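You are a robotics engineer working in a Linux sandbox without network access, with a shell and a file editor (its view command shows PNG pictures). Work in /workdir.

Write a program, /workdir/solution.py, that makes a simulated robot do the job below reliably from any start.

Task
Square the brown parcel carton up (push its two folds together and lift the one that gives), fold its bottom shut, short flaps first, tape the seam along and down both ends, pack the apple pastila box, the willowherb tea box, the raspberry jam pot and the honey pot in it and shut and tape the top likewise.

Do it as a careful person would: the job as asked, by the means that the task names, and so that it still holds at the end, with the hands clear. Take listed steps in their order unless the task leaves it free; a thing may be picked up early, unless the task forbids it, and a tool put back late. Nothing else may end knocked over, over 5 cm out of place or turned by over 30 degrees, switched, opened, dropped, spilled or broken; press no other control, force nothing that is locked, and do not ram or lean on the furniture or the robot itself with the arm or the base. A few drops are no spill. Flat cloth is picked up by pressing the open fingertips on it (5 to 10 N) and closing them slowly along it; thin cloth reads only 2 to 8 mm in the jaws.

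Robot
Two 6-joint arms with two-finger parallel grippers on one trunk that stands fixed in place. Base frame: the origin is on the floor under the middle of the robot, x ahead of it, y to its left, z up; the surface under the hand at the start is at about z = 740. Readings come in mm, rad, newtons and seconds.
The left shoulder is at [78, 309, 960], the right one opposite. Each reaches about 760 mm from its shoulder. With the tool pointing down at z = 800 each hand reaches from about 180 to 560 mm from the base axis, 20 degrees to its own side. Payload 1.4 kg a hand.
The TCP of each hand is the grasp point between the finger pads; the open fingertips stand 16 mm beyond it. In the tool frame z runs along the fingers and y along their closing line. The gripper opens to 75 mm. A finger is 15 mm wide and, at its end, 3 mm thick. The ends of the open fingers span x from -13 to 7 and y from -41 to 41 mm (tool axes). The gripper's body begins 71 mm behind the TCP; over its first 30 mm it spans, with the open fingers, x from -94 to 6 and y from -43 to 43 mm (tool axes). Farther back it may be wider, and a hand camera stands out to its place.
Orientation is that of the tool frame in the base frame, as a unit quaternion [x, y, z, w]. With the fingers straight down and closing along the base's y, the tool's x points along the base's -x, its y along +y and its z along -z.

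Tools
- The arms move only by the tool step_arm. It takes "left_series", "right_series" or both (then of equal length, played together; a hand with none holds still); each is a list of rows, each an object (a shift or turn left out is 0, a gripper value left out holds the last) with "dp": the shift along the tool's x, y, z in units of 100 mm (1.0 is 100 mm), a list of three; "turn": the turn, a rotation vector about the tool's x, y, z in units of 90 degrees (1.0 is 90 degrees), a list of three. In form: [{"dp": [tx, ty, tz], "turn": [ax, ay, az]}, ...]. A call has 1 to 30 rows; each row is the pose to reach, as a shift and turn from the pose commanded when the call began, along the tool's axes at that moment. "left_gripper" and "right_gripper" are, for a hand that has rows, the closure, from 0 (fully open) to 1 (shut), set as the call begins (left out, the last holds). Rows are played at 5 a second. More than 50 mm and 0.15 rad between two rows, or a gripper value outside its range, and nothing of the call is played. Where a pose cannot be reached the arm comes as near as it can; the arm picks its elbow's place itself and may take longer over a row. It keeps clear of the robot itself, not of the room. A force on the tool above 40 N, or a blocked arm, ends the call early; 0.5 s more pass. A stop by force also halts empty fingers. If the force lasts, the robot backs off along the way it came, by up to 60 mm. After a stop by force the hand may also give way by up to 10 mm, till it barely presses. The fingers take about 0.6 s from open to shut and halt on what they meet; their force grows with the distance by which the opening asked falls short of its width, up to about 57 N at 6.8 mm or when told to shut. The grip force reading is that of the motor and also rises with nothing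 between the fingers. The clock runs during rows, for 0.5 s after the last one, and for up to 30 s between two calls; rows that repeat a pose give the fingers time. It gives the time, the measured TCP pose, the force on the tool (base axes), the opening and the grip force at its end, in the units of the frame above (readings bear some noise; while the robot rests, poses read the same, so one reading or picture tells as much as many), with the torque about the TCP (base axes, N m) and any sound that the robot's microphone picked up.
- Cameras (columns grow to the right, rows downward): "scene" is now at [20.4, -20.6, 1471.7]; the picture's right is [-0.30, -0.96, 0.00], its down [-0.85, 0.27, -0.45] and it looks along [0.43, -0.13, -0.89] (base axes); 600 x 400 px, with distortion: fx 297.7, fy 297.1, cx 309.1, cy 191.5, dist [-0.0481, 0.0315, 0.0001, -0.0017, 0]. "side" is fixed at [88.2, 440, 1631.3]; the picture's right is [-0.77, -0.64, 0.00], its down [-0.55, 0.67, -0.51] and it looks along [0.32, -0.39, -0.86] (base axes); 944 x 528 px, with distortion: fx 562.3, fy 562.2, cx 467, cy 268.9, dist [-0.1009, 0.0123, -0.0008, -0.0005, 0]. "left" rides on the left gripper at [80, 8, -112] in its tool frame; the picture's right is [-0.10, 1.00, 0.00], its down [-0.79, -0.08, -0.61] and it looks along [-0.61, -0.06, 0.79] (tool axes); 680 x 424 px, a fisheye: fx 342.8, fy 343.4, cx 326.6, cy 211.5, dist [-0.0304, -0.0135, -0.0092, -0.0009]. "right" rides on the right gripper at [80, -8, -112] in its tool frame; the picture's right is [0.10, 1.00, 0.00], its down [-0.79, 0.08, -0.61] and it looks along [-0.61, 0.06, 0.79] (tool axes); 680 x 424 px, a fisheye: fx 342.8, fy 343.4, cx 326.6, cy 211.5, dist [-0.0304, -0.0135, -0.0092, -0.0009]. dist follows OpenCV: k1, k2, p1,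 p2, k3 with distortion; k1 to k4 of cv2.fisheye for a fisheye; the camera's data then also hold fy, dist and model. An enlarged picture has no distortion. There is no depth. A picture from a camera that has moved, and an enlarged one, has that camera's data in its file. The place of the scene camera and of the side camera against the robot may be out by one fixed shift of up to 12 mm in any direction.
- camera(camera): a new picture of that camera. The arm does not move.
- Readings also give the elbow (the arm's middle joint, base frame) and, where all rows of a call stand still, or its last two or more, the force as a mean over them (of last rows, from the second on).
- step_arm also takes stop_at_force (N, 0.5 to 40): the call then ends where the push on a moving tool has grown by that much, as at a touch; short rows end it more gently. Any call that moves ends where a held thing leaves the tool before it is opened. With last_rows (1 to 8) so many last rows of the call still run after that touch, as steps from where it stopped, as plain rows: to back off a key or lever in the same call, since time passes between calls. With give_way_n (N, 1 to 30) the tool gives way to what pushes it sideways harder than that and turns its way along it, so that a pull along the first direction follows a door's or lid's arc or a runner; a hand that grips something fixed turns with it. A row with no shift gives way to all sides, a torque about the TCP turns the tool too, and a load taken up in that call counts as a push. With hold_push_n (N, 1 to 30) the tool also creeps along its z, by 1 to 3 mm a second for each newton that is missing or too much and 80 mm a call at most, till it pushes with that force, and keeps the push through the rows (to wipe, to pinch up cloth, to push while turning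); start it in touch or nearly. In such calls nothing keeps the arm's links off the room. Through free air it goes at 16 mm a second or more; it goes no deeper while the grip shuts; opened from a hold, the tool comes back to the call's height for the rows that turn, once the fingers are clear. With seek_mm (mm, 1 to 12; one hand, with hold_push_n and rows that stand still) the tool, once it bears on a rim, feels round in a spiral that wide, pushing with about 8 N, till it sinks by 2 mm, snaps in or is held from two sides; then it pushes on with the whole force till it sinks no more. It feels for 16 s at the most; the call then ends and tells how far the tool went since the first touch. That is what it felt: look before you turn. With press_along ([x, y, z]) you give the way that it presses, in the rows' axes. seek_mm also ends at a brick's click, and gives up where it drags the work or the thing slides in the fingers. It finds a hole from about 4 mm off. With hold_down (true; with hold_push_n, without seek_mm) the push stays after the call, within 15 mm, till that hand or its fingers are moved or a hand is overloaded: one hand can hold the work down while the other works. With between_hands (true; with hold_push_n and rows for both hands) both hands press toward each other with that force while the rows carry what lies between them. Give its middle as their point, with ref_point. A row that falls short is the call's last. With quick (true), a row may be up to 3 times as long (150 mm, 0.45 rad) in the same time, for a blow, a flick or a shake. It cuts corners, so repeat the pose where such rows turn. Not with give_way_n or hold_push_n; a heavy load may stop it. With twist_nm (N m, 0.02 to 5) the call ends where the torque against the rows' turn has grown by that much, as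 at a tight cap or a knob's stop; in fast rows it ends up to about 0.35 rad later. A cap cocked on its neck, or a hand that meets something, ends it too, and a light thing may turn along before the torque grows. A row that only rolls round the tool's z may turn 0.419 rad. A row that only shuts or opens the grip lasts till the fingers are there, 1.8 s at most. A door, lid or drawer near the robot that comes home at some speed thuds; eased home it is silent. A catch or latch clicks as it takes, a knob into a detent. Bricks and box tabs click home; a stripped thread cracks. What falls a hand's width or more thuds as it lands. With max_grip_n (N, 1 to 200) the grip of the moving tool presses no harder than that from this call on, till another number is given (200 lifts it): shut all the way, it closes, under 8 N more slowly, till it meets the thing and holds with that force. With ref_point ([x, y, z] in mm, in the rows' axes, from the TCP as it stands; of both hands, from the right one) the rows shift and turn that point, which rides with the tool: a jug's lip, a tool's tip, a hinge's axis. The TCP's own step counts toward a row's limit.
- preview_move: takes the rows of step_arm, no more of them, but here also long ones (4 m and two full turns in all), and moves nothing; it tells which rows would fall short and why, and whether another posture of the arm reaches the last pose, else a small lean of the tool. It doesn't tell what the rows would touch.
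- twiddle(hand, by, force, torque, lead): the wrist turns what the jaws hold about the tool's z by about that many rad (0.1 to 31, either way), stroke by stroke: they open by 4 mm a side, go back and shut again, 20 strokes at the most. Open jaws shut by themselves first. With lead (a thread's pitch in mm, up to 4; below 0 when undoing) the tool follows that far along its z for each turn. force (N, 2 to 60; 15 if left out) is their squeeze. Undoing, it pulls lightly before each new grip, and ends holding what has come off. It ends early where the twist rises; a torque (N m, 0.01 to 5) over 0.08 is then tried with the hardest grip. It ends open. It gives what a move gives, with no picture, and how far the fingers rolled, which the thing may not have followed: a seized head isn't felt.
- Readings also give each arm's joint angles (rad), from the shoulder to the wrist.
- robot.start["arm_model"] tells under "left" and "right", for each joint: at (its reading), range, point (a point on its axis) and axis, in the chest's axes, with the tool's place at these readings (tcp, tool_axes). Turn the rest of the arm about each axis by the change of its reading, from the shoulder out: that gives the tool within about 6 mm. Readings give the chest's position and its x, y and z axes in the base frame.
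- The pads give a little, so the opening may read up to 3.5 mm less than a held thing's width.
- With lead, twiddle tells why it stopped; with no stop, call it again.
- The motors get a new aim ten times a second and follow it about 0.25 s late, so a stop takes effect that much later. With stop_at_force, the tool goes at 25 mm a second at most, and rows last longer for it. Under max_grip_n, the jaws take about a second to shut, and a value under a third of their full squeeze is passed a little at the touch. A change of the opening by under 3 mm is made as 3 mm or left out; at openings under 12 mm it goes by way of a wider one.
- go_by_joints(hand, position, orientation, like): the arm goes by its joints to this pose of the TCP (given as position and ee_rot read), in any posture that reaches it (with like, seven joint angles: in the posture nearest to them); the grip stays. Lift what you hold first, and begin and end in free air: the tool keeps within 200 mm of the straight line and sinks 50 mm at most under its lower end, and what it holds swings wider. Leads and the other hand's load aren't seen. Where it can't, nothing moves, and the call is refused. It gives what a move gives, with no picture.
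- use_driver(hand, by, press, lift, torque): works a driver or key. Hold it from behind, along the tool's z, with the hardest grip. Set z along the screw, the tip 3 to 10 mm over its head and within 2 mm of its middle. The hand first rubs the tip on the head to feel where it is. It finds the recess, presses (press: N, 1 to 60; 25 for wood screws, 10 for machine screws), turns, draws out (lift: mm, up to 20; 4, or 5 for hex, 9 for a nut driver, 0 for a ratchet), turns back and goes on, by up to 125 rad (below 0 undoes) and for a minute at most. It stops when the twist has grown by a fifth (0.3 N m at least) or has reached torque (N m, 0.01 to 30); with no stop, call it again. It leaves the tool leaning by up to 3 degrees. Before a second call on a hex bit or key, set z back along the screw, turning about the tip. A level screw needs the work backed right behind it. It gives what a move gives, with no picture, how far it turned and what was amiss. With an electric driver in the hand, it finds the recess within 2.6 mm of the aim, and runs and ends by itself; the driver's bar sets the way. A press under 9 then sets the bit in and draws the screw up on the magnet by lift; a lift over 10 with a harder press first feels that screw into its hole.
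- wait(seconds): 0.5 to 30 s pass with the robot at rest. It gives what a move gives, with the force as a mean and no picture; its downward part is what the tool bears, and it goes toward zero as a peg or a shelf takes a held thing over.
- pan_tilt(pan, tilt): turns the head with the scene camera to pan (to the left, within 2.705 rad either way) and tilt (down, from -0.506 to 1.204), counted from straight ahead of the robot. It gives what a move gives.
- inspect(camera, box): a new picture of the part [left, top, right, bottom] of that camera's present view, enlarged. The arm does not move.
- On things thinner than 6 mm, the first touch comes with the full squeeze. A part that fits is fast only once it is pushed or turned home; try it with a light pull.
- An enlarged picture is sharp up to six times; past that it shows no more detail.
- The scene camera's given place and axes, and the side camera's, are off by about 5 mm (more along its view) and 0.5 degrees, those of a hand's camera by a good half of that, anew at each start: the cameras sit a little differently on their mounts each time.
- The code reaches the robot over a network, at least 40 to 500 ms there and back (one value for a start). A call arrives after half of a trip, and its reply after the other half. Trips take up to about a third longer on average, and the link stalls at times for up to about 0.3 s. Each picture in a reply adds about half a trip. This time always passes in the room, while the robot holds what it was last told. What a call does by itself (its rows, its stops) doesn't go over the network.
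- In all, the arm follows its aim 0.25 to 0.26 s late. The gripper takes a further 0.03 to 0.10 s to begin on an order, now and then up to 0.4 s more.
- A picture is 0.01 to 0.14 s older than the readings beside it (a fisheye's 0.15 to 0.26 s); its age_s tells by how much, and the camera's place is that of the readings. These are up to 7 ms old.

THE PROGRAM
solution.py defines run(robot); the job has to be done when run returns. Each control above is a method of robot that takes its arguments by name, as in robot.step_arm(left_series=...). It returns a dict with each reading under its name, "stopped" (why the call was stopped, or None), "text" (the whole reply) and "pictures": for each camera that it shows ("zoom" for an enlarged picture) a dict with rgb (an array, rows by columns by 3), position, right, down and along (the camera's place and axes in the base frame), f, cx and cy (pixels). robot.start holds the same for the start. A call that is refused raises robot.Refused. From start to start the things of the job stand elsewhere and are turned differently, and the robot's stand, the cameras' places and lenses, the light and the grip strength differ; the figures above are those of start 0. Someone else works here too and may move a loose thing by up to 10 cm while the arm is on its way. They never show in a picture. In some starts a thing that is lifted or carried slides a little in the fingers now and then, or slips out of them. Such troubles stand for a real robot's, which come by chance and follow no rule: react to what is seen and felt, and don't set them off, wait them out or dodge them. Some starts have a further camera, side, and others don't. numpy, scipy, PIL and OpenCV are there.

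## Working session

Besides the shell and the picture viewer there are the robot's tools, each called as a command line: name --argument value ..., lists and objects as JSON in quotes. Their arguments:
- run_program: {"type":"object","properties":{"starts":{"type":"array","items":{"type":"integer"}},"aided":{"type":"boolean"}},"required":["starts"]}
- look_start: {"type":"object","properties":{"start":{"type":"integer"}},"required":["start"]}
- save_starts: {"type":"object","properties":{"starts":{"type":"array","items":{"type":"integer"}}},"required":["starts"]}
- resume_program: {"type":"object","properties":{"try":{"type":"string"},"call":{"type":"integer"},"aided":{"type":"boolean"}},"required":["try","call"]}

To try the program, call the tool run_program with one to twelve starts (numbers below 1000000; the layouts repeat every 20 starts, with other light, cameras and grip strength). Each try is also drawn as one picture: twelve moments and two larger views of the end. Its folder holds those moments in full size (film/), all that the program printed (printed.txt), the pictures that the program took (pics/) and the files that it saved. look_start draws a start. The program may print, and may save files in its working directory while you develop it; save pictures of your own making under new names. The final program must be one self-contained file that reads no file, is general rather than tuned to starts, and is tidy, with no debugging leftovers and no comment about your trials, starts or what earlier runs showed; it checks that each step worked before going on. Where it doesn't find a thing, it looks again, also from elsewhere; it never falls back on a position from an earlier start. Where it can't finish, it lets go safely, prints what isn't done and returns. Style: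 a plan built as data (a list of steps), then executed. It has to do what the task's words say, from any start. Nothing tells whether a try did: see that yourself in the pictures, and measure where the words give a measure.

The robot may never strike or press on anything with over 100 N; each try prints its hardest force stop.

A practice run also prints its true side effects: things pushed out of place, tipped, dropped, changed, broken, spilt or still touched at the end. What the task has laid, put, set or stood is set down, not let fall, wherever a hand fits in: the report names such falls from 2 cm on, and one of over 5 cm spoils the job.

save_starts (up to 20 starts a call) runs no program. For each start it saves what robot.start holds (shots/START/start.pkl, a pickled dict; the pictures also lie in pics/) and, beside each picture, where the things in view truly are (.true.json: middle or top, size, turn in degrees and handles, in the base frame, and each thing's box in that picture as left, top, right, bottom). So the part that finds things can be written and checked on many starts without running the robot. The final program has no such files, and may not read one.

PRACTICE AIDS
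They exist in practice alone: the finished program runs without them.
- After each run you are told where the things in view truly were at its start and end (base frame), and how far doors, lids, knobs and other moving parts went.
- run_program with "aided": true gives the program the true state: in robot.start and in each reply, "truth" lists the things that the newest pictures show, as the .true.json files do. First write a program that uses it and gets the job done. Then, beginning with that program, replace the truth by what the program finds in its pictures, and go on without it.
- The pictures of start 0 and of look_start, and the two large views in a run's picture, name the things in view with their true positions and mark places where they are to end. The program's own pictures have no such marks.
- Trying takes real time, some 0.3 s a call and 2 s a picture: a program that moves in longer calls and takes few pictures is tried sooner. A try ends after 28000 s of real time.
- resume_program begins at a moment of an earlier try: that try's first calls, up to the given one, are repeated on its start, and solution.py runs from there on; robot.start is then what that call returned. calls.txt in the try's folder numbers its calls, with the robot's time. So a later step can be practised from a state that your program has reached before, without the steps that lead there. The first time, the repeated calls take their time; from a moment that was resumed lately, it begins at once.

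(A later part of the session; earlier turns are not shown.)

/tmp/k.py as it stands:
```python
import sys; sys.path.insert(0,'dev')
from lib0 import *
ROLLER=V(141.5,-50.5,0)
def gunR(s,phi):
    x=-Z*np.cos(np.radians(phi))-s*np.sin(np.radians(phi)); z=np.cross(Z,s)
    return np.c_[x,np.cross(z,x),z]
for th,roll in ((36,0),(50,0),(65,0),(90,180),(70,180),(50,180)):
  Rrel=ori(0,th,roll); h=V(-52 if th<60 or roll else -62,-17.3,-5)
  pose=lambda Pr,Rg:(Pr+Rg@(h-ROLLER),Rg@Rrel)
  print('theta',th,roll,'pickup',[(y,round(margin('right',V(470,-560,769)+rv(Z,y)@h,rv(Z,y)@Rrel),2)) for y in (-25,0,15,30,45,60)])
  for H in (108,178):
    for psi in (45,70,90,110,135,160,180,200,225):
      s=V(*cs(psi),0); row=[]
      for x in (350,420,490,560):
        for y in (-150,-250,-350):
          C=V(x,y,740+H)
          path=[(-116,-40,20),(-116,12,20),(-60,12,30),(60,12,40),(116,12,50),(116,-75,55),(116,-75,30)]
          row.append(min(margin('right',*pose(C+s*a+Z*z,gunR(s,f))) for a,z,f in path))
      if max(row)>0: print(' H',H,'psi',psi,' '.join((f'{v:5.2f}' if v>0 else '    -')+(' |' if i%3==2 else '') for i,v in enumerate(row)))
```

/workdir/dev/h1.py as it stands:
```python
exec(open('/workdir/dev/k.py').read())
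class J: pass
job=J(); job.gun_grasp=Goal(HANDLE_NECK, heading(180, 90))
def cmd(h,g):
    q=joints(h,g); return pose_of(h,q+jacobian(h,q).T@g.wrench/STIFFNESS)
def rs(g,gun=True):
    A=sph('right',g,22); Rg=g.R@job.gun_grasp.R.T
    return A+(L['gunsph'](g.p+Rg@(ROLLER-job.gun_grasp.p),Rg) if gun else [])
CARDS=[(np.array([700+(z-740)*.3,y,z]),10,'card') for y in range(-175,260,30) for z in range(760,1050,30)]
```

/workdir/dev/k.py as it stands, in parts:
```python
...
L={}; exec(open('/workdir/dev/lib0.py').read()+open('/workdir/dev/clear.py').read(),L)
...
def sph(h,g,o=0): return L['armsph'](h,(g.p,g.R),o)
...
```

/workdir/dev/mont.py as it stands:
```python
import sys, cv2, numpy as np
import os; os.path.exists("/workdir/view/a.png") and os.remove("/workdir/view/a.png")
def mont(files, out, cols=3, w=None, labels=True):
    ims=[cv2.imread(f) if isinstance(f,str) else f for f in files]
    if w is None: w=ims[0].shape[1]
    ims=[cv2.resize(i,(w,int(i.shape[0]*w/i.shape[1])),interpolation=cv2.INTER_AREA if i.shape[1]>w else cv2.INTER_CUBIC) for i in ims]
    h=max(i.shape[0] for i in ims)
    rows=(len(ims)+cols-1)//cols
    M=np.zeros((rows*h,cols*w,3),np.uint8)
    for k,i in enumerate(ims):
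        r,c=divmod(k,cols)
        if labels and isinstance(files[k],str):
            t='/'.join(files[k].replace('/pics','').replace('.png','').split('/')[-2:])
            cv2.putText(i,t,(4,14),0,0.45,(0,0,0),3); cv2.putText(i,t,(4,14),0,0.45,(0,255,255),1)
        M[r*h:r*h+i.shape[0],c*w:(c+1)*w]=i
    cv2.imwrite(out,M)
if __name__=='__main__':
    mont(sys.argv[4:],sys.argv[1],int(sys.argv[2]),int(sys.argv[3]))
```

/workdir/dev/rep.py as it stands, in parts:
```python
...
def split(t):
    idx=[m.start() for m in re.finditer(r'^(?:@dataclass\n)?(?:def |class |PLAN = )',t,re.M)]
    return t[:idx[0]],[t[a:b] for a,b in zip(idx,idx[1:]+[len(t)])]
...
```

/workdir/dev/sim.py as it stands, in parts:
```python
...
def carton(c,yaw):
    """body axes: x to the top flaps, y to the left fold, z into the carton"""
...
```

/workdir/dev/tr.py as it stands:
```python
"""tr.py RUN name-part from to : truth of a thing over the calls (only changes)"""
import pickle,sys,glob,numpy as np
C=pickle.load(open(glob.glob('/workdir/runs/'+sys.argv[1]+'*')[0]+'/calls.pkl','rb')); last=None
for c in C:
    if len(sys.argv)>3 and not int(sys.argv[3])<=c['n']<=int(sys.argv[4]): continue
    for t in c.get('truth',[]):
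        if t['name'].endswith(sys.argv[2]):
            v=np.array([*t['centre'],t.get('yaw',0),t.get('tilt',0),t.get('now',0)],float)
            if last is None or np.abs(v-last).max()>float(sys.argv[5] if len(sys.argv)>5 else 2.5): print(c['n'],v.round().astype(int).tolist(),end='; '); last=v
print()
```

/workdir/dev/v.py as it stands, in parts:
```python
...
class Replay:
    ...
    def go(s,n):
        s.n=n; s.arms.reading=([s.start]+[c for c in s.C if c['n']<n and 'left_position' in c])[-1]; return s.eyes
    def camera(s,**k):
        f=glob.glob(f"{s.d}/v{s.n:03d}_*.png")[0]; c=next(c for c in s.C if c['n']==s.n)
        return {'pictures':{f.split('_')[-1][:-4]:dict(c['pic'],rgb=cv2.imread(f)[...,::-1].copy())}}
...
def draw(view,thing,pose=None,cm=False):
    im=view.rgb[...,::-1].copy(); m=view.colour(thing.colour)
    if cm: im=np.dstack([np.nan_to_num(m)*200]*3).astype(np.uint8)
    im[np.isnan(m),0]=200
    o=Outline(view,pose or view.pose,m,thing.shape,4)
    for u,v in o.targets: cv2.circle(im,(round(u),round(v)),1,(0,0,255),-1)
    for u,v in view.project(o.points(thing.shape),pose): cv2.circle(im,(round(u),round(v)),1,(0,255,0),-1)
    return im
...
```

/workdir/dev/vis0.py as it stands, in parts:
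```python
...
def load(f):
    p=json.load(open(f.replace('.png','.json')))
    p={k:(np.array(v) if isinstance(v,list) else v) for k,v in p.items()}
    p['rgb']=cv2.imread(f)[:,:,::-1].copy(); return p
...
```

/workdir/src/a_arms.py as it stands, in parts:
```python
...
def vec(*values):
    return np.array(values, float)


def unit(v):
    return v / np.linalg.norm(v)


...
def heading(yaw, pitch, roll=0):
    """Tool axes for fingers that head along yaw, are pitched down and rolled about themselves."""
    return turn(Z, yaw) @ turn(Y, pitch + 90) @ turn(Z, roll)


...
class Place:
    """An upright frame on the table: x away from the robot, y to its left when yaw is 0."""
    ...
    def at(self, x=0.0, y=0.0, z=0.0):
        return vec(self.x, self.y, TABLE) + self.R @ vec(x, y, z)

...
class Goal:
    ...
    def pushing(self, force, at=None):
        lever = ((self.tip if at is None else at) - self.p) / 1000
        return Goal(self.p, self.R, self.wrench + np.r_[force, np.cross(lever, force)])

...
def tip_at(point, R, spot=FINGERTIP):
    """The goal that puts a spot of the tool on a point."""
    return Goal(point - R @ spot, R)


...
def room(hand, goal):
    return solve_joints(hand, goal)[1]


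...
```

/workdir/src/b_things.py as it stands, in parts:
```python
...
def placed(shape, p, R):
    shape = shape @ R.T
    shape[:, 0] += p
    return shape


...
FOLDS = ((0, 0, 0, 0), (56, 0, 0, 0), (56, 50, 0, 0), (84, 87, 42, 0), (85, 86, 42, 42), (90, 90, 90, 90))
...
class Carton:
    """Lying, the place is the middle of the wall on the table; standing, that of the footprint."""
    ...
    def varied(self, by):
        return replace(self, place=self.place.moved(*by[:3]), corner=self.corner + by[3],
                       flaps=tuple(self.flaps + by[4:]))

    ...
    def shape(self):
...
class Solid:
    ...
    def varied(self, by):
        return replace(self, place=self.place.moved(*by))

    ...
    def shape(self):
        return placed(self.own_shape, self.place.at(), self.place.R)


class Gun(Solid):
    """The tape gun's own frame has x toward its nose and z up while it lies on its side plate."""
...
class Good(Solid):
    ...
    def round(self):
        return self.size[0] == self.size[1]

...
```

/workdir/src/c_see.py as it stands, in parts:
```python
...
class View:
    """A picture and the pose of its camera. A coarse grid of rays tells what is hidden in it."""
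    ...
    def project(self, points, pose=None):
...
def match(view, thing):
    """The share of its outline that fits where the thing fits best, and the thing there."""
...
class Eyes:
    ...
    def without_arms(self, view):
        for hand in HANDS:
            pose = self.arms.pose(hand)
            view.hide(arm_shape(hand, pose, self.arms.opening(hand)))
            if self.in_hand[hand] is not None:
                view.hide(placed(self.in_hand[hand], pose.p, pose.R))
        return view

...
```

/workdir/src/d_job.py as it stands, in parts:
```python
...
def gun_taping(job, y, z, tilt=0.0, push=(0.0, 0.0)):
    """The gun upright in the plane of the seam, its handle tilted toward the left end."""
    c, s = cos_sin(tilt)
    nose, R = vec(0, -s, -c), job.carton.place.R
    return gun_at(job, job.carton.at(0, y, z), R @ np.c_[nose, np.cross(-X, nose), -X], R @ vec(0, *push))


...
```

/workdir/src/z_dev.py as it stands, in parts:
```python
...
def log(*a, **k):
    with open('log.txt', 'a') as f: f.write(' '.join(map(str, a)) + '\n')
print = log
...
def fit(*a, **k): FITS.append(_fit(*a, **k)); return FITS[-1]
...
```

View /workdir/start0/pics/000_side.png

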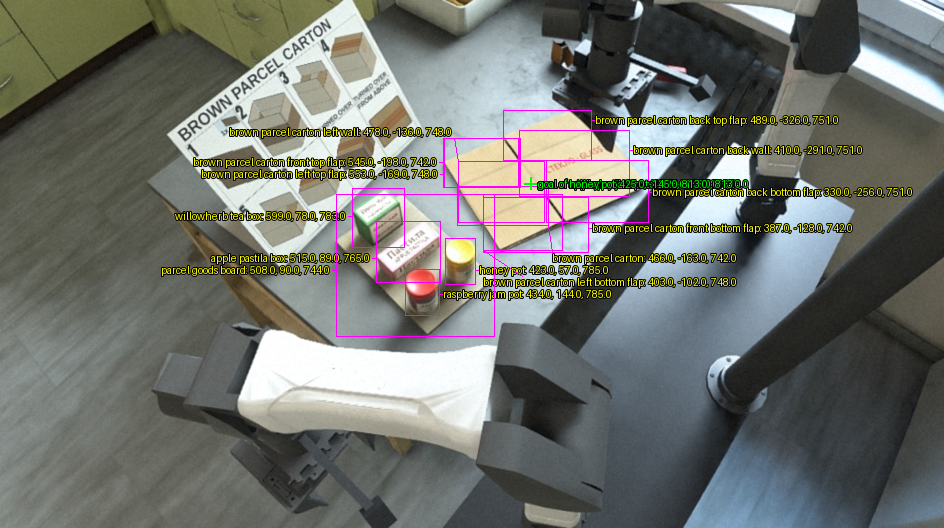

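```bash
cd /workdir && python3 dev/tr.py 072_start5 "tea box" 294 312 0.5; python3 dev/tr.py 072_start8 "tea box" 286 302 0.5; for s in 6 9; do grep -A9 "see willowherb" runs/072_start$s/log.txt | cut -c1-110 | head -12; done; python3 - <<'EOF'
import pickle
for s,(a,b) in (('5',(297,302)),('8',(289,294))):
    C=pickle.load(open(f'/workdir/runs/072_start{s}/calls.pkl','rb'))
    for c in C:
        if a<=c['n']<=b and 'left_opening' in c: print(s,c['n'],c['clock'],c['left_opening'],c['left_finger_force'])
EOF
```

```text
294 [609, 95, 783, -107, 0, 0]; 299 [609, 95, 784, -107, 2, 0]; 300 [605, 97, 797, -108, 6, 0]; 302 [608, 95, 918, -108, 15, 0]; 303 [604, 95, 1022, -109, 25, 0]; 304 [467, 707, 1023, -44, 25, 0]; 305 [609, 94, 875, -109, 11, 0]; 306 [611, 92, 786, -108, 7, 0]; 307 [616, 90, 783, -108, 0, 0]; 308 [614, 91, 783, -108, 0, 0]; 
286 [587, 127, 783, -88, 0, 0]; 291 [585, 126, 783, -87, 1, 0]; 292 [585, 127, 809, -86, 8, 0]; 294 [587, 127, 921, -87, 14, 0]; 295 [580, 129, 1022, -88, 25, 0]; 296 [450, 683, 1030, -25, 26, 0]; 297 [588, 124, 875, -87, 12, 0]; 298 [589, 123, 786, -86, 7, 0]; 299 [593, 123, 783, -86, 0, 0]; 300 [590, 123, 783, -86, 0, 0]; 
[286] . see willowherb tea box (560,121,17) err(1,-1,0) 1.0/0.17 0.5/1.00
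[287] approach:864 L(561,119,901) e(-2,-1,2) F(-5,2,-1) o75 | c(386,-88,792) y22 t90
[288] . see willowherb tea box (560,121,17) err(1,-1,0) 0.8/1.00
[289] pick_good:1383 L(559,120,837) e(-2,0,-3) F(-2,1,0) o75 | c(386,-88,792) y22 t90
[290] pick_good:1383 L(560,119,837) e(-1,-1,-2) F(-2,1,1) o75 | c(386,-88,792) y22 t90
[291] pick_good:1384 L(562,118,798) e(0,-2,4) F(-1,0,0) o75 | c(386,-88,792) y22 t90
[292] pick_good:1385 L(561,118,791) e(-1,-2,-3) F(0,0,0) o45 | c(386,-88,792) y22 t90
[293] pick_good:1388 L(564,119,899) e(2,-1,-1) F(6,-4,0) o45 | c(386,-88,792) y22 t90
=== 32 @293 pack_good t=613 cpu=13
[294] . see carton (319,-113,22) err(0,2,0) k90 f(2,0,1,2) 1.0/0.95
[295] pack_good:1408 L(358,70,984) e(1,0,-4) F(2,-2,0) o45 | c(386,-88,792) y22 t90
[296] pack_good:1409 L(312,-72,986) e(-2,2,1) F(-2,4,-3) o45 | c(386,-88,792) y22 t90
[288] . see willowherb tea box NONE 1.0/0.00 0.1/1.00
[289] . see willowherb tea box (597,128,-4) err(1,-1,0) 1.0/0.17 1.0/1.00
[290] approach:864 L(599,128,901) e(-1,1,2) F(-6,2,0) o75 | c(381,-90,792) y21 t90
[291] . see willowherb tea box (597,128,-3) err(1,-1,1) 0.7/1.00
[292] pick_good:1383 L(601,127,843) e(2,0,3) F(-4,1,0) o75 | c(381,-90,792) y21 t90
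[293] pick_good:1383 L(601,127,841) e(2,0,1) F(-5,2,0) o75 | c(381,-90,792) y21 t90
[294] pick_good:1384 L(594,127,789) e(-5,0,-6) F(-7,3,-1) o75 | c(381,-90,792) y21 t90
[295] pick_good:1385 L(596,125,789) e(-3,-1,-6) F(1,1,3) o45 | c(381,-90,792) y21 t90
[296] pick_good:1388 L(599,127,891) e(-1,0,-8) F(4,-1,0) o45 | c(381,-90,792) y21 t90
=== 32 @296 pack_good t=602 cpu=13
[297] . see carton (314,-116,22) err(0,0,1) k90 f(2,0,0,2) 1.0/0.94
[298] pack_good:1408 L(358,69,986) e(0,-1,-2) F(3,-3,1) o45 | c(381,-90,792) y21 t90
5 297 625.4 75.0 0.0
5 298 626.9 75.0 0.1
5 299 630.2 53.1 8.7
5 300 631.5 47.9 7.6
5 301 632.8 47.9 7.3
5 302 634.9 47.9 8.0
8 289 599.6 74.9 0.1
8 290 601.1 74.9 0.0
8 291 604.5 50.4 10.6
8 292 606.2 46.1 13.3
8 293 607.5 46.1 13.0
8 294 609.3 46.1 12.6
```

```bash
cd /workdir && cat dev/clear.py && sed -n '/=== 43/,/=== 44/p' runs/072_start9/log.txt | cut -c1-260 | head -20; grep -h -B3 "=== 41\|=== 14" runs/072_start*/log.txt | grep "see carton" | cut -c1-100
```

```text
"""sphere model of arms and gun, for clearances"""
def seg(a,b,r,name,n=None):
    n=n or int(np.linalg.norm(b-a)/(r*.7))+2
    return [(a+(b-a)*t,r,name) for t in np.linspace(0,1,n)]
def armsph(h,pose,opening=0):
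    p,R=pose; q=ik(h,p,R); e=V(np.cos(q[0]),np.sin(q[0]),0); fp=q[1]+q[2]-np.pi/2; pitch=fp+q[3]
    S=BASE[h]+20*e; E=S+L1*(np.sin(q[1])*e+np.cos(q[1])*Z); f=np.cos(fp)*e-np.sin(fp)*Z; n=np.sin(fp)*e+np.cos(fp)*Z
    W4=E+245*f+60*n; W5=W4+74*(np.cos(pitch)*e-np.sin(pitch)*Z); t=lambda *a: p+R@V(*a)
    o=seg(S,E,40,'upper')+seg(E+60*n+30*f,W4,38,'fore')+seg(W4,W5,42,'wrist')+seg(W5,t(-44,0,-90),33,'body')
    for y in(-33,0,33): o+=seg(t(-82,y,-78),t(-6,y,-78),14,'plate')
    for s in(-1,1):
        y=s*opening/2; o+=seg(t(0,y,12),t(-10,y+5*s,-20),6,'finger')+seg(t(-8,y+13*s,-48),t(-82,y+13*s,-58),14,'heel')
    return o+seg(t(0,0,-119),t(72,0,-119),7,'stalk')+[(t(83,0,-119),18,'cam')]
def gunsph(Pr,Rg):
    t=lambda *a: Pr+Rg@(V(*a)-ROLLER)
    o=seg(t(-150,-17,0),t(-32,-17,0),16,'handle')+seg(t(141.5,-50.5,-20),t(141.5,-50.5,20),12,'roller')
    for a in range(0,360,30): o.append((t(35.5+28*cs(a)[0],7.5+28*cs(a)[1],0),33,'roll'))
    return o
def gap(A,B):
    a=np.array([x[0] for x in A]); b=np.array([x[0] for x in B])
    D=np.linalg.norm(a[:,None]-b[None],axis=2)-np.array([x[1] for x in A])[:,None]-np.array([x[1] for x in B])[None]
    i,j=np.unravel_index(D.argmin(),D.shape); return round(float(D[i,j])),A[i][2],B[j][2]
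=== 43 @392 tape_left_end t=816 cpu=16
[393] tape_left_end:1343 R(472,116,907) e(0,0,4) F(-1,-3,-3) o22 | c(504,-200,792) y-4 t90
[394] tape_left_end:1344 R(471,115,883) e(0,0,5) F(-2,-4,-1) o22 | c(504,-200,792) y-4 t90
[395] tape_left_end:1344 R(471,115,880) e(0,1,2) F(0,2,-4) o22 | c(504,-200,792) y-4 t90
[396] tape_left_end:1345 L(500,180,1097) e(0,0,-3) F(0,1,-2) o0 | c(504,-200,792) y-4 t90
[397] tape_left_end:1346 L(421,-176,919) e(-1,0,1) F(-4,3,-1) o0 | c(504,-200,792) y-4 t90
[398] tape_left_end:1347 L(420,-156,854) e(-3,5,5) F(0,1,15) o0 | c(504,-200,792) y-4 t90 left hand out of reach, approached as far as the arm can: row 9 (row 9: the arm would meet the other arm; short by 9.0 mm and 0.01
[399] press_roller:1299 R(472,114,879) e(2,10,2) F(0,1,-5) o22 | c(504,-200,792) y-4 t90 right hand out of reach, approached as far as the arm can: row 1 (row 1: the arm would meet the other arm; short by 16.0 mm and 0.
[400] press_roller:1299 R(472,114,879) e(1,-1,1) F(0,1,-4) o22 | c(504,-200,792) y-4 t90 right hand out of reach, approached as far as the arm can: row 1 (row 1: the arm would meet the other arm; short by 3.0 mm and 0.0
[401] tape_left_end:1349 R(473,118,830) e(1,3,-2) F(-1,-3,-2) o22 | c(504,-200,792) y-4 t90
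[402] tape_left_end:1350 R(468,142,837) e(-4,19,4) F(-1,-4,-2) o22 | c(504,-200,792) y-4 t90
[403] tape_left_end:1351 L(499,181,1102) e(-1,1,2) F(1,-2,-1) o0 | c(504,-200,792) y-4 t90
[405] park:858 L(282,481,963) e(0,0,-1) F(0,0,0) o0 | c(504,-200,792) y-4 t90
[406] tape_left_end:1353 R(467,-40,1076) e(5,11,-9) F(3,2,-4) o22 | c(504,-200,792) y-4 t90 heard: snap
[407] tape_left_end:1354 R(473,-374,1086) e(30,7,-20) F(0,1,-4) o22 | c(504,-200,792) y-4 t90
TROUBLE shut and tape the top: the right hand is held up
[409] lift_gun_off:1455 R(473,-372,1077) e(0,1,-9) F(0,0,-4) o22 | c(504,-200,792) y-4 t90
[410] lift_gun_off:1456 R(441,-429,1123) e(0,1,-3) F(-1,1,-4) o22 | c(504,-200,792) y-4 t90
[411] put_gun:1271 R(438,-491,1097) e(0,-1,1) F(0,0,-2) o22 | c(504,-200,792) y-4 t90
[412] put_gun:1272 R(395,-662,872) e(1,0,4) F(-4,6,-5) o22 | c(504,-200,792) y-4 t90
[158] . see carton (425,-196,0) err(0,-3,0) k89 f(85,86,34,39) 1.0/0.89
[155] . see carton (426,-197,0) err(-1,-3,0) k89 f(85,86,34,37) 1.0/0.90
[153] . see carton (425,-195,0) err(1,0,0) k89 f(85,86,36,40) 1.0/0.89
[360] . see carton (429,-198,0) err(-1,1,0) k89 f(85,86,42,43) 1.0/0.97
[153] . see carton (425,-198,0) err(0,-5,0) k89 f(85,86,34,38) 1.0/0.90
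[151] . see carton (425,-195,0) err(0,-2,0) k89 f(85,86,38,40) 1.0/0.88
[153] . see carton (425,-197,0) err(1,-2,1) k89 f(85,86,34,37) 1.0/0.90
[366] . see carton (433,-196,-3) err(0,-1,1) k89 f(85,86,42,42) 1.0/0.99
```

```bash
cd /workdir && cat > /tmp/q.py <<'EOF'
exec(open('/workdir/dev/h1.py').read())
import itertools
def ev(pl,x,y,yaw,pitch,roll=-58,F=12,tilt=88):
    job.carton=Carton(pl,'top',90,FOLDS[-1]); out=[]
    for end in ('top','bottom'):
        job.carton.end_up=end
        H=tip_at(job.carton.at(x,y,1),heading(yaw,pitch,roll)).pushing(vec(0,1.5,-F))
        for z in (-10,-55):
            G=gun_taping(job,116,z,tilt,(-4.3,0))
            big=lambda A:[a for a in A if a[2] in('upper','fore','wrist')]
            c=L['gap'](big(sph('left',cmd('left',H))),big(sph('right',cmd('right',G),22)))
            r=L['gap'](sph('left',H),rs(G))
            out.append((c,r,min(room('left',cmd('left',H)),room('left',H)),room('right',cmd('right',G))))
    return min(o[0] for o in out),min(o[1] for o in out),round(min(o[2] for o in out),2),round(min(o[3] for o in out),2)
for pl in [(433,-195,-4),(429,-198,0),(425,-195,0),(425,-195,4),(425,-210,0),(425,-210,4),(415,-195,0),(435,-195,0),(425,-180,0),(425,-195,8)]:
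    print(pl,ev(Place(*pl),-12,35,-70,47))
P=Place(433,-195,-4)
for a in [(-25,35,-70,47),(-12,55,-70,47),(-12,15,-70,47),(-12,35,-60,47),(-12,35,-50,47),(-12,35,-80,47),(-12,35,-70,55),(-12,35,-70,40),(-12,35,-60,55),(-12,35,-60,40),(-12,55,-60,52),(-12,55,-50,50),(-12,65,-55,52)]:
    print(a,ev(P,*a))
EOF
python3 /tmp/q.py
```

```text
(433, -195, -4) ((41, 'fore', 'fore'), (21, 'wrist', 'roll'), np.float64(0.48), np.float64(0.28))
(429, -198, 0) ((48, 'fore', 'fore'), (20, 'wrist', 'roll'), np.float64(0.5), np.float64(0.31))
(425, -195, 0) ((49, 'fore', 'fore'), (20, 'wrist', 'roll'), np.float64(0.55), np.float64(0.3))
(425, -195, 4) ((58, 'fore', 'fore'), (19, 'wrist', 'roll'), np.float64(0.56), np.float64(0.25))
(425, -210, 0) ((43, 'fore', 'fore'), (20, 'wrist', 'roll'), np.float64(0.45), np.float64(0.28))
(425, -210, 4) ((53, 'fore', 'fore'), (19, 'wrist', 'roll'), np.float64(0.46), np.float64(0.2))
(415, -195, 0) ((49, 'fore', 'fore'), (20, 'wrist', 'roll'), np.float64(0.61), np.float64(0.28))
(435, -195, 0) ((50, 'fore', 'fore'), (20, 'wrist', 'roll'), np.float64(0.48), np.float64(0.32))
(425, -180, 0) ((55, 'fore', 'fore'), (20, 'wrist', 'roll'), np.float64(0.64), np.float64(0.29))
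(425, -195, 8) ((68, 'fore', 'fore'), (19, 'wrist', 'roll'), np.float64(0.57), np.float64(0.17))
(-25, 35, -70, 47) ((34, 'fore', 'fore'), (25, 'wrist', 'roll'), np.float64(0.57), np.float64(0.28))
(-12, 55, -70, 47) ((49, 'fore', 'fore'), (7, 'plate', 'roll'), np.float64(0.59), np.float64(0.28))
(-12, 15, -70, 47) ((33, 'fore', 'fore'), (34, 'wrist', 'roll'), np.float64(0.36), np.float64(0.28))
(-12, 35, -60, 47) ((28, 'fore', 'fore'), (25, 'plate', 'roll'), np.float64(0.62), np.float64(0.28))
(-12, 35, -50, 47) ((15, 'fore', 'fore'), (18, 'plate', 'roll'), np.float64(0.72), np.float64(0.28))
(-12, 35, -80, 47) ((50, 'fore', 'fore'), (19, 'wrist', 'roll'), np.float64(0.29), np.float64(0.28))
(-12, 35, -70, 55) ((40, 'fore', 'fore'), (36, 'plate', 'roll'), np.float64(0.15), np.float64(0.28))
(-12, 35, -70, 40) ((35, 'fore', 'fore'), (4, 'wrist', 'roll'), np.float64(0.75), np.float64(0.28))
(-12, 35, -60, 55) ((34, 'fore', 'fore'), (35, 'plate', 'roll'), np.float64(0.28), np.float64(0.28))
(-12, 35, -60, 40) ((19, 'fore', 'fore'), (16, 'plate', 'roll'), np.float64(0.91), np.float64(0.28))
(-12, 55, -60, 52) ((41, 'fore', 'fore'), (12, 'plate', 'roll'), np.float64(0.53), np.float64(0.28))
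(-12, 55, -50, 50) ((27, 'fore', 'fore'), (4, 'plate', 'roll'), np.float64(0.71), np.float64(0.28))
(-12, 65, -55, 52) ((38, 'fore', 'fore'), (0, 'plate', 'roll'), np.float64(0.64), np.float64(0.28))
```

```bash
cd /workdir && cat > /tmp/q2.py <<'EOF'
exec(open('/tmp/q.py').read().split('for pl in')[0])
PL=[Place(x,y,w) for x,y in ((411,-195),(439,-195),(425,-209),(425,-181)) for w in (-3,7)]
res=[]
for x in (-12,0,12,22):
  for y in (35,45,55):
    for yaw in (-66,-72,-78):
      for pitch in (47,50,53):
        e=[ev(p,x,y,yaw,pitch) for p in PL]
        c,r,m=min(a[0][0] for a in e),min(a[1] for a in e),min(a[2] for a in e)
        res.append((min(c-40,r[0]-6,(m-0.08)*100),x,y,yaw,pitch,c,r,float(m)))
for r in sorted(res)[::-1][:12]: print(r)
EOF
time python3 /tmp/q2.py
```

```text
Traceback (most recent call last):
  File "/tmp/q2.py", line 8, in <module>
    e=[ev(p,x,y,yaw,pitch) for p in PL]
       ~~^^^^^^^^^^^^^^^^^
  File "<string>", line 12, in ev
  File "<string>", line 12, in sph
  File "<string>", line 227, in armsph
TypeError: 'NoneType' object is not subscriptable

real	0m6.421s
user	0m6.578s
sys	0m0.036s
```

```bash
cd /workdir && sed -i 's/^        e=\[ev(p,x,y,yaw,pitch) for p in PL\]/        try: e=[ev(p,x,y,yaw,pitch) for p in PL]\n        except TypeError: continue/' /tmp/q2.py && time python3 /tmp/q2.py
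```

```text
(np.float64(10.0), 22, 45, -66, 50, 51, (19, 'plate', 'roll'), 0.18)
(9, 22, 45, -72, 47, 54, (15, 'wrist', 'roll'), 0.2)
(9, 12, 35, -72, 47, 49, (19, 'wrist', 'roll'), 0.22)
(9, 0, 35, -78, 47, 49, (19, 'wrist', 'roll'), 0.2)
(8, 22, 45, -66, 47, 52, (14, 'wrist', 'roll'), 0.31)
(8, 12, 45, -66, 50, 48, (19, 'plate', 'roll'), 0.26)
(8, 12, 45, -66, 47, 48, (14, 'wrist', 'roll'), 0.38)
(8, 12, 45, -72, 50, 48, (18, 'plate', 'roll'), 0.16)
(8, 12, 45, -72, 47, 53, (14, 'wrist', 'roll'), 0.28)
(np.float64(8.0), 12, 45, -78, 47, 49, (16, 'wrist', 'roll'), 0.16)
(8, 0, 45, -72, 50, 48, (18, 'plate', 'roll'), 0.25)
(8, 0, 45, -78, 47, 54, (14, 'wrist', 'roll'), 0.25)
real	0m16.218s
user	0m16.337s
sys	0m0.072s
```

```bash
cd /workdir && sed -n '/=== 46/,/TROUBLE/p' runs/072_start6/log.txt | cut -c1-160; grep -h "see tape gun" runs/072_start[45789]/log.txt | cut -c1-100 | awk '{print $1,$6,$7,$8,$9}' | paste - - | column -t; python3 dev/mont.py view/a.png 3 440 $(for n in $(grep "see tape gun" runs/072_start6/log.txt | sed 's/^\[\([0-9]*\)\].*/\1/' | sed -n '1,2p;4,5p;8,9p'); do ls runs/072_start6/v$(printf %03d $n)_*.png; done)
```

```text
=== 46 @412 return_gun t=888 cpu=15
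[413] park:858 L(282,481,965) e(0,0,1) F(1,1,0) o0 R(191,-571,975) e(0,1,0) F(0,0,-2) o62 | c(502,-200,792) y0 t90
[414] . see tape gun (420,-620,39) err(0,-1,1) 1.0/0.72 1.0/0.72
[415] approach:864 R(368,-684,834) e(-1,0,1) F(-3,2,0) o62 | c(502,-200,792) y0 t90
[416] . see tape gun (457,-625,101) err(37,-6,-27) 0.7/0.55 0.7/0.57
   !! reach right (457,-710,835) q(-41,48,78,30,93,-118) -0.02
[417] approach:864 R(480,-707,823) e(-15,1,-13) F(2,-2,-1) o62 | c(502,-200,792) y0 t90
[418] . see tape gun (438,-281,147) err(18,338,19) 0.6/0.47 0.5/0.48
   !! reach right (501,-667,850) q(-35,41,96,7,94,-136) -0.33
[419] approach:864 R(510,-330,827) e(-13,-20,-9) F(1,-2,2) o62 | c(491,-166,792) y-6 t90
[420] . see tape gun NONE 0.7/0.31 1.0/0.26
[421] . see tape gun NONE 0.7/0.33 1.0/0.28
   !! reach right (511,-329,852) q(1,20,126,3,92,-140) -0.41
[422] park:858 R(212,-574,963) e(21,-1,-12) F(0,2,-1) o62 | c(491,-166,792) y-6 t90
[423] park:858 R(192,-570,973) e(1,2,-1) F(0,1,-2) o62 | c(491,-166,792) y-6 t90
[424] . see tape gun (480,-582,181) err(60,37,-37) 1.0/0.36 1.0/0.59
   !! reach right (505,-582,892) q(-36,55,44,77,90,121) -0.07
[425] approach:864 R(550,-537,835) e(-6,24,2) F(-1,0,-1) o62 | c(491,-166,792) y-6 t90
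[426] . see tape gun NONE 0.4/0.41 0.4/0.42
[427] . see tape gun (480,-583,181) err(60,36,-37) 0.4/0.47 0.7/0.26
   !! reach right (557,-562,829) q(-30,67,35,75,90,149) -0.56
[428] shift_gun:1210 R(566,-545,783) e(5,20,10) F(1,0,2) o62 | c(491,-166,792) y-6 t90
   !! reach right (560,-564,789) q(-30,70,39,69,90,149) -0.56
[429] shift_gun:1210 R(549,-537,765) e(-12,27,-8) F(-4,2,0) o62 | c(491,-166,792) y-6 t90
TROUBLE put the tape gun back: the right hand is held upbash: column: command not found
```

View /workdir/view/a.png

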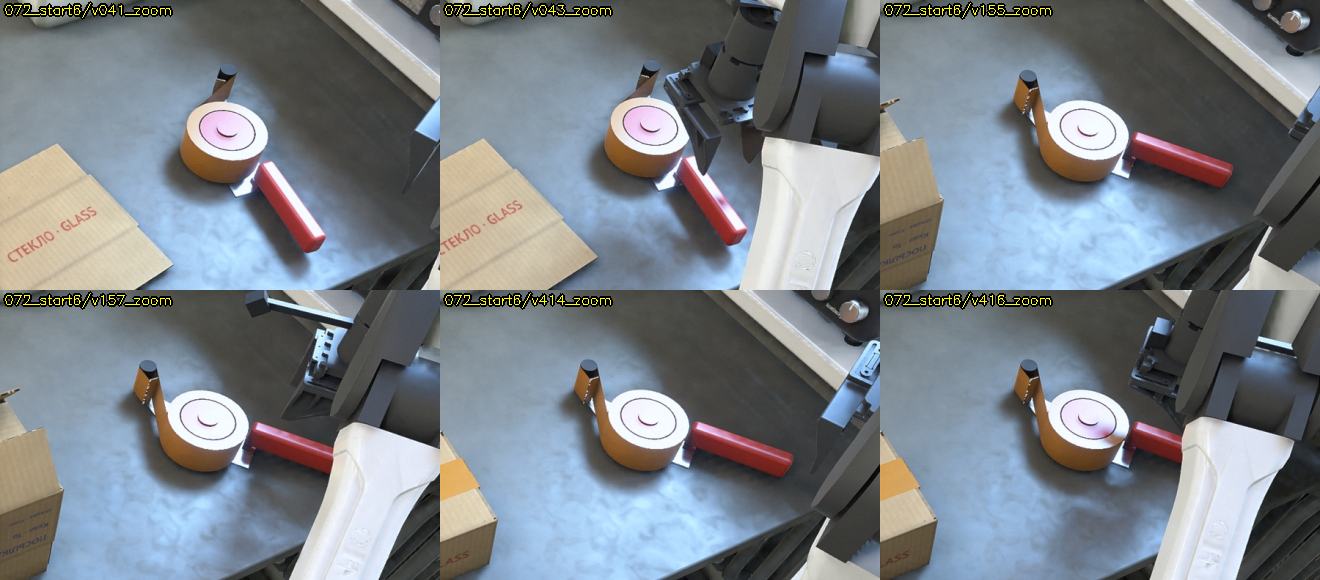

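```bash
cd /workdir && cat > dev/ds.py <<'EOF'
"""dataset of logged looks: looks(run glob, name) -> (tag, view with arms hidden, truth dict, job at the step's start, log line)"""
exec(open('/workdir/dev/v.py').read())
import re, os
def ck(d,k,r):
    class Loader(pickle.Unpickler):
        def persistent_load(s,key): return r if key=='robot' else globals()[key]
    return Loader(open(f'{d}/ck{k}.pkl','rb')).load()[0]
def looks(pattern,name):
    for d in sorted(glob.glob('/workdir/runs/'+pattern)):
        if not os.path.exists(d+'/ck1.pkl'): continue
        r=Replay(d); step=0
        for l in open(d+'/log.txt'):
            m=re.match(r'=== (\d+)',l)
            if m: step=int(m[1])
            m=re.match(r'\[(\d+)\] \. see '+name,l)
            if not m or step==0: continue
            n=int(m[1]); job=ck(d,step,r); r.arms.skew=job.arms.skew; r.eyes.mount=job.eyes.mount; r.eyes.in_hand=getattr(job.eyes,'in_hand',r.eyes.in_hand); r.go(n)
            p=r.camera()['pictures']
            if 'zoom' not in p: continue
            T={t['name']:t for c in r.C if c['n']<=n for t in c.get('truth',[])}
            yield f"{d.split('/')[-1]}/{n}", r.eyes.without_arms(View(p['zoom'],job.eyes.mount['scene'])), T, job, l
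def wire(view,shape,im=None):
    im=view.rgb[...,::-1].copy() if im is None else im
    for b in shape:
        for a in range(3):
            for s in((-.5,-.5),(-.5,.5),(.5,-.5),(.5,.5)):
                c=b[0]+s[0]*b[1+(a+1)%3]+s[1]*b[1+(a+2)%3]; u,v=view.project([c-b[1+a]/2,c+b[1+a]/2])
                cv2.line(im,tuple(u.round().astype(int).tolist()),tuple(v.round().astype(int).tolist()),(0,255,0),1)
    return im
def sheet(ims,cols,w=440,f='/workdir/view/a.png'):
    ims=[cv2.resize(i,(w,w*ims[0].shape[0]//ims[0].shape[1]),interpolation=cv2.INTER_AREA) for i in ims]
    ims+=[ims[0]*0]*(-len(ims)%cols); cv2.imwrite(f,np.vstack([np.hstack(ims[i:i+cols]) for i in range(0,len(ims),cols)]))
EOF
cat > /tmp/g.py <<'EOF'
exec(open('/workdir/dev/ds.py').read())
D=list(looks('07[12]*','tape gun'))+list(looks('061*','tape gun')); print(len(D),D[0][1].rgb.shape)
def strip(a,b): a,b=vec(*a,29),vec(*b,29); return np.array([[(a+b)/2,b-a,48*Z,unit(np.cross(b-a,Z))*2]])
extra=np.vstack([strip((77,43),(133,-58)),strip((153,-46),(133,-22))])
ims=[]
for tag,v,T,job,l in D:
    if tag in('072_start6/41','072_start6/155','072_start4/41','072_start5/41','072_start7/41','072_start8/41'):
        t=T['red tape gun']; pl=Place(*t['centre'][:2],t['yaw']); im=wire(v,placed(extra,pl.at(),pl.R)); c=v.project(pl.at(60,0,30))[0].astype(int)
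        ims+=[cv2.resize(x[c[1]-110:c[1]+110,c[0]-130:c[0]+130],None,fx=2,fy=2) for x in (v.rgb[...,::-1],im)]
sheet(ims,4,330)
EOF
python3 /tmp/g.py
```

```text
58 (396, 600, 3)
```

View /workdir/view/a.png

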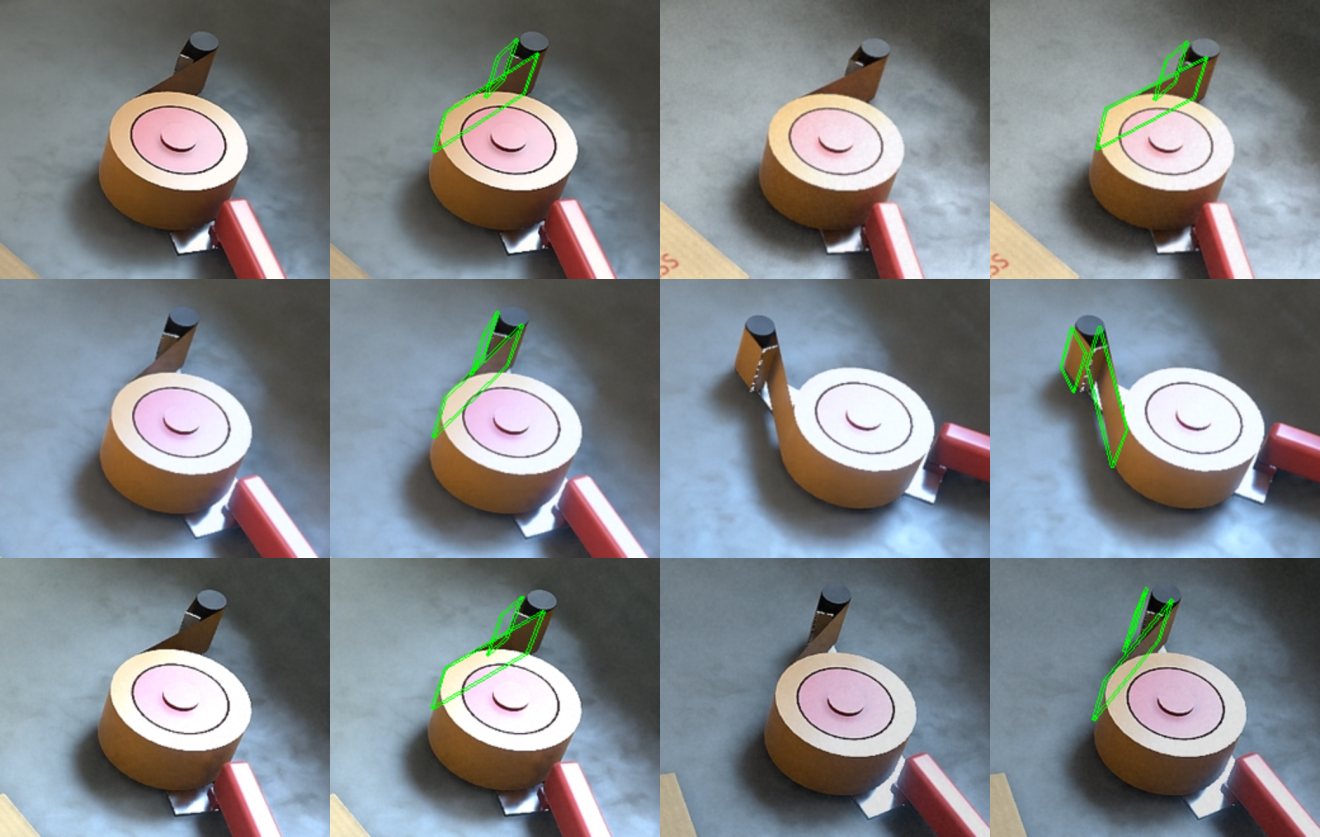

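```bash
cd /workdir && cat > /tmp/g2.py <<'EOF'
exec(open('/workdir/dev/ds.py').read())
D=list(looks('07[12]*','tape gun'))+list(looks('061*','tape gun'))
if len(Gun.own_shape)<12: Gun.own_shape=np.vstack([Gun.own_shape,[[(107,-10,29),(61,-107,0),(0,0,48),(1.7,1,0)]]])
R=[]
for tag,v,T,job,l in D:
    t=T['red tape gun']; g=Gun(Place(*t['centre'][:2],t['yaw']))
    by,ins,f=fit([v],g.colour,lambda by:(g.varied(by).shape,[v.pose]),g.spread)
    R.append((f[0],tag,by,ins[0],v,g.varied(by)))
R.sort(key=lambda r:r[0])
for r in R[:14]: print(f'{r[0]:.2f}',r[1],r[2],f'{r[3]:.1f}')
print(np.percentile([r[0] for r in R],[25,50,75])*100, np.abs([r[2] for r in R[4:]]).max(0))
R=[r for r in R if r[3]>.2]
sheet([x for r in R[:12:2] for x in (draw(r[4],r[5]),draw(r[4],r[5],cm=True))],4,380)
EOF
python3 /tmp/g2.py
```

```text
0.00 072_start6/420 [0. 0. 0.] 0.0
0.00 072_start6/421 [0. 0. 0.] 0.0
0.52 061_start0/43 [-2.4 -0.3  1.2] 0.7
0.59 072_start6/364 [ 0.7 -1.5  1.8] 0.9
0.60 072_start6/416 [-1.4 -0.6 -1.1] 0.8
0.60 072_start6/418 [-2.1 -0.6 -1.2] 0.6
0.62 061_start1/43 [ 0.7 -4.4  2.1] 0.7
0.63 072_start5/159 [-2.4 -4.7  1.6] 0.8
0.63 071_start4/154 [ 0.5 -6.2  1.5] 0.9
0.64 071_start2/413 [ 1.5 -3.3  0.4] 0.7
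0.65 072_start4/162 [ 0.5 -5.9  1.5] 0.9
0.66 072_start7/157 [-0.1 -7.3  1.2] 0.9
0.66 071_start2/359 [ 2.6 -4.2  1.6] 0.8
0.67 071_start5/149 [-3.6 -5.   0.2] 0.8
[66.9 71.6 75.7] [4.  8.1 2.1]
```

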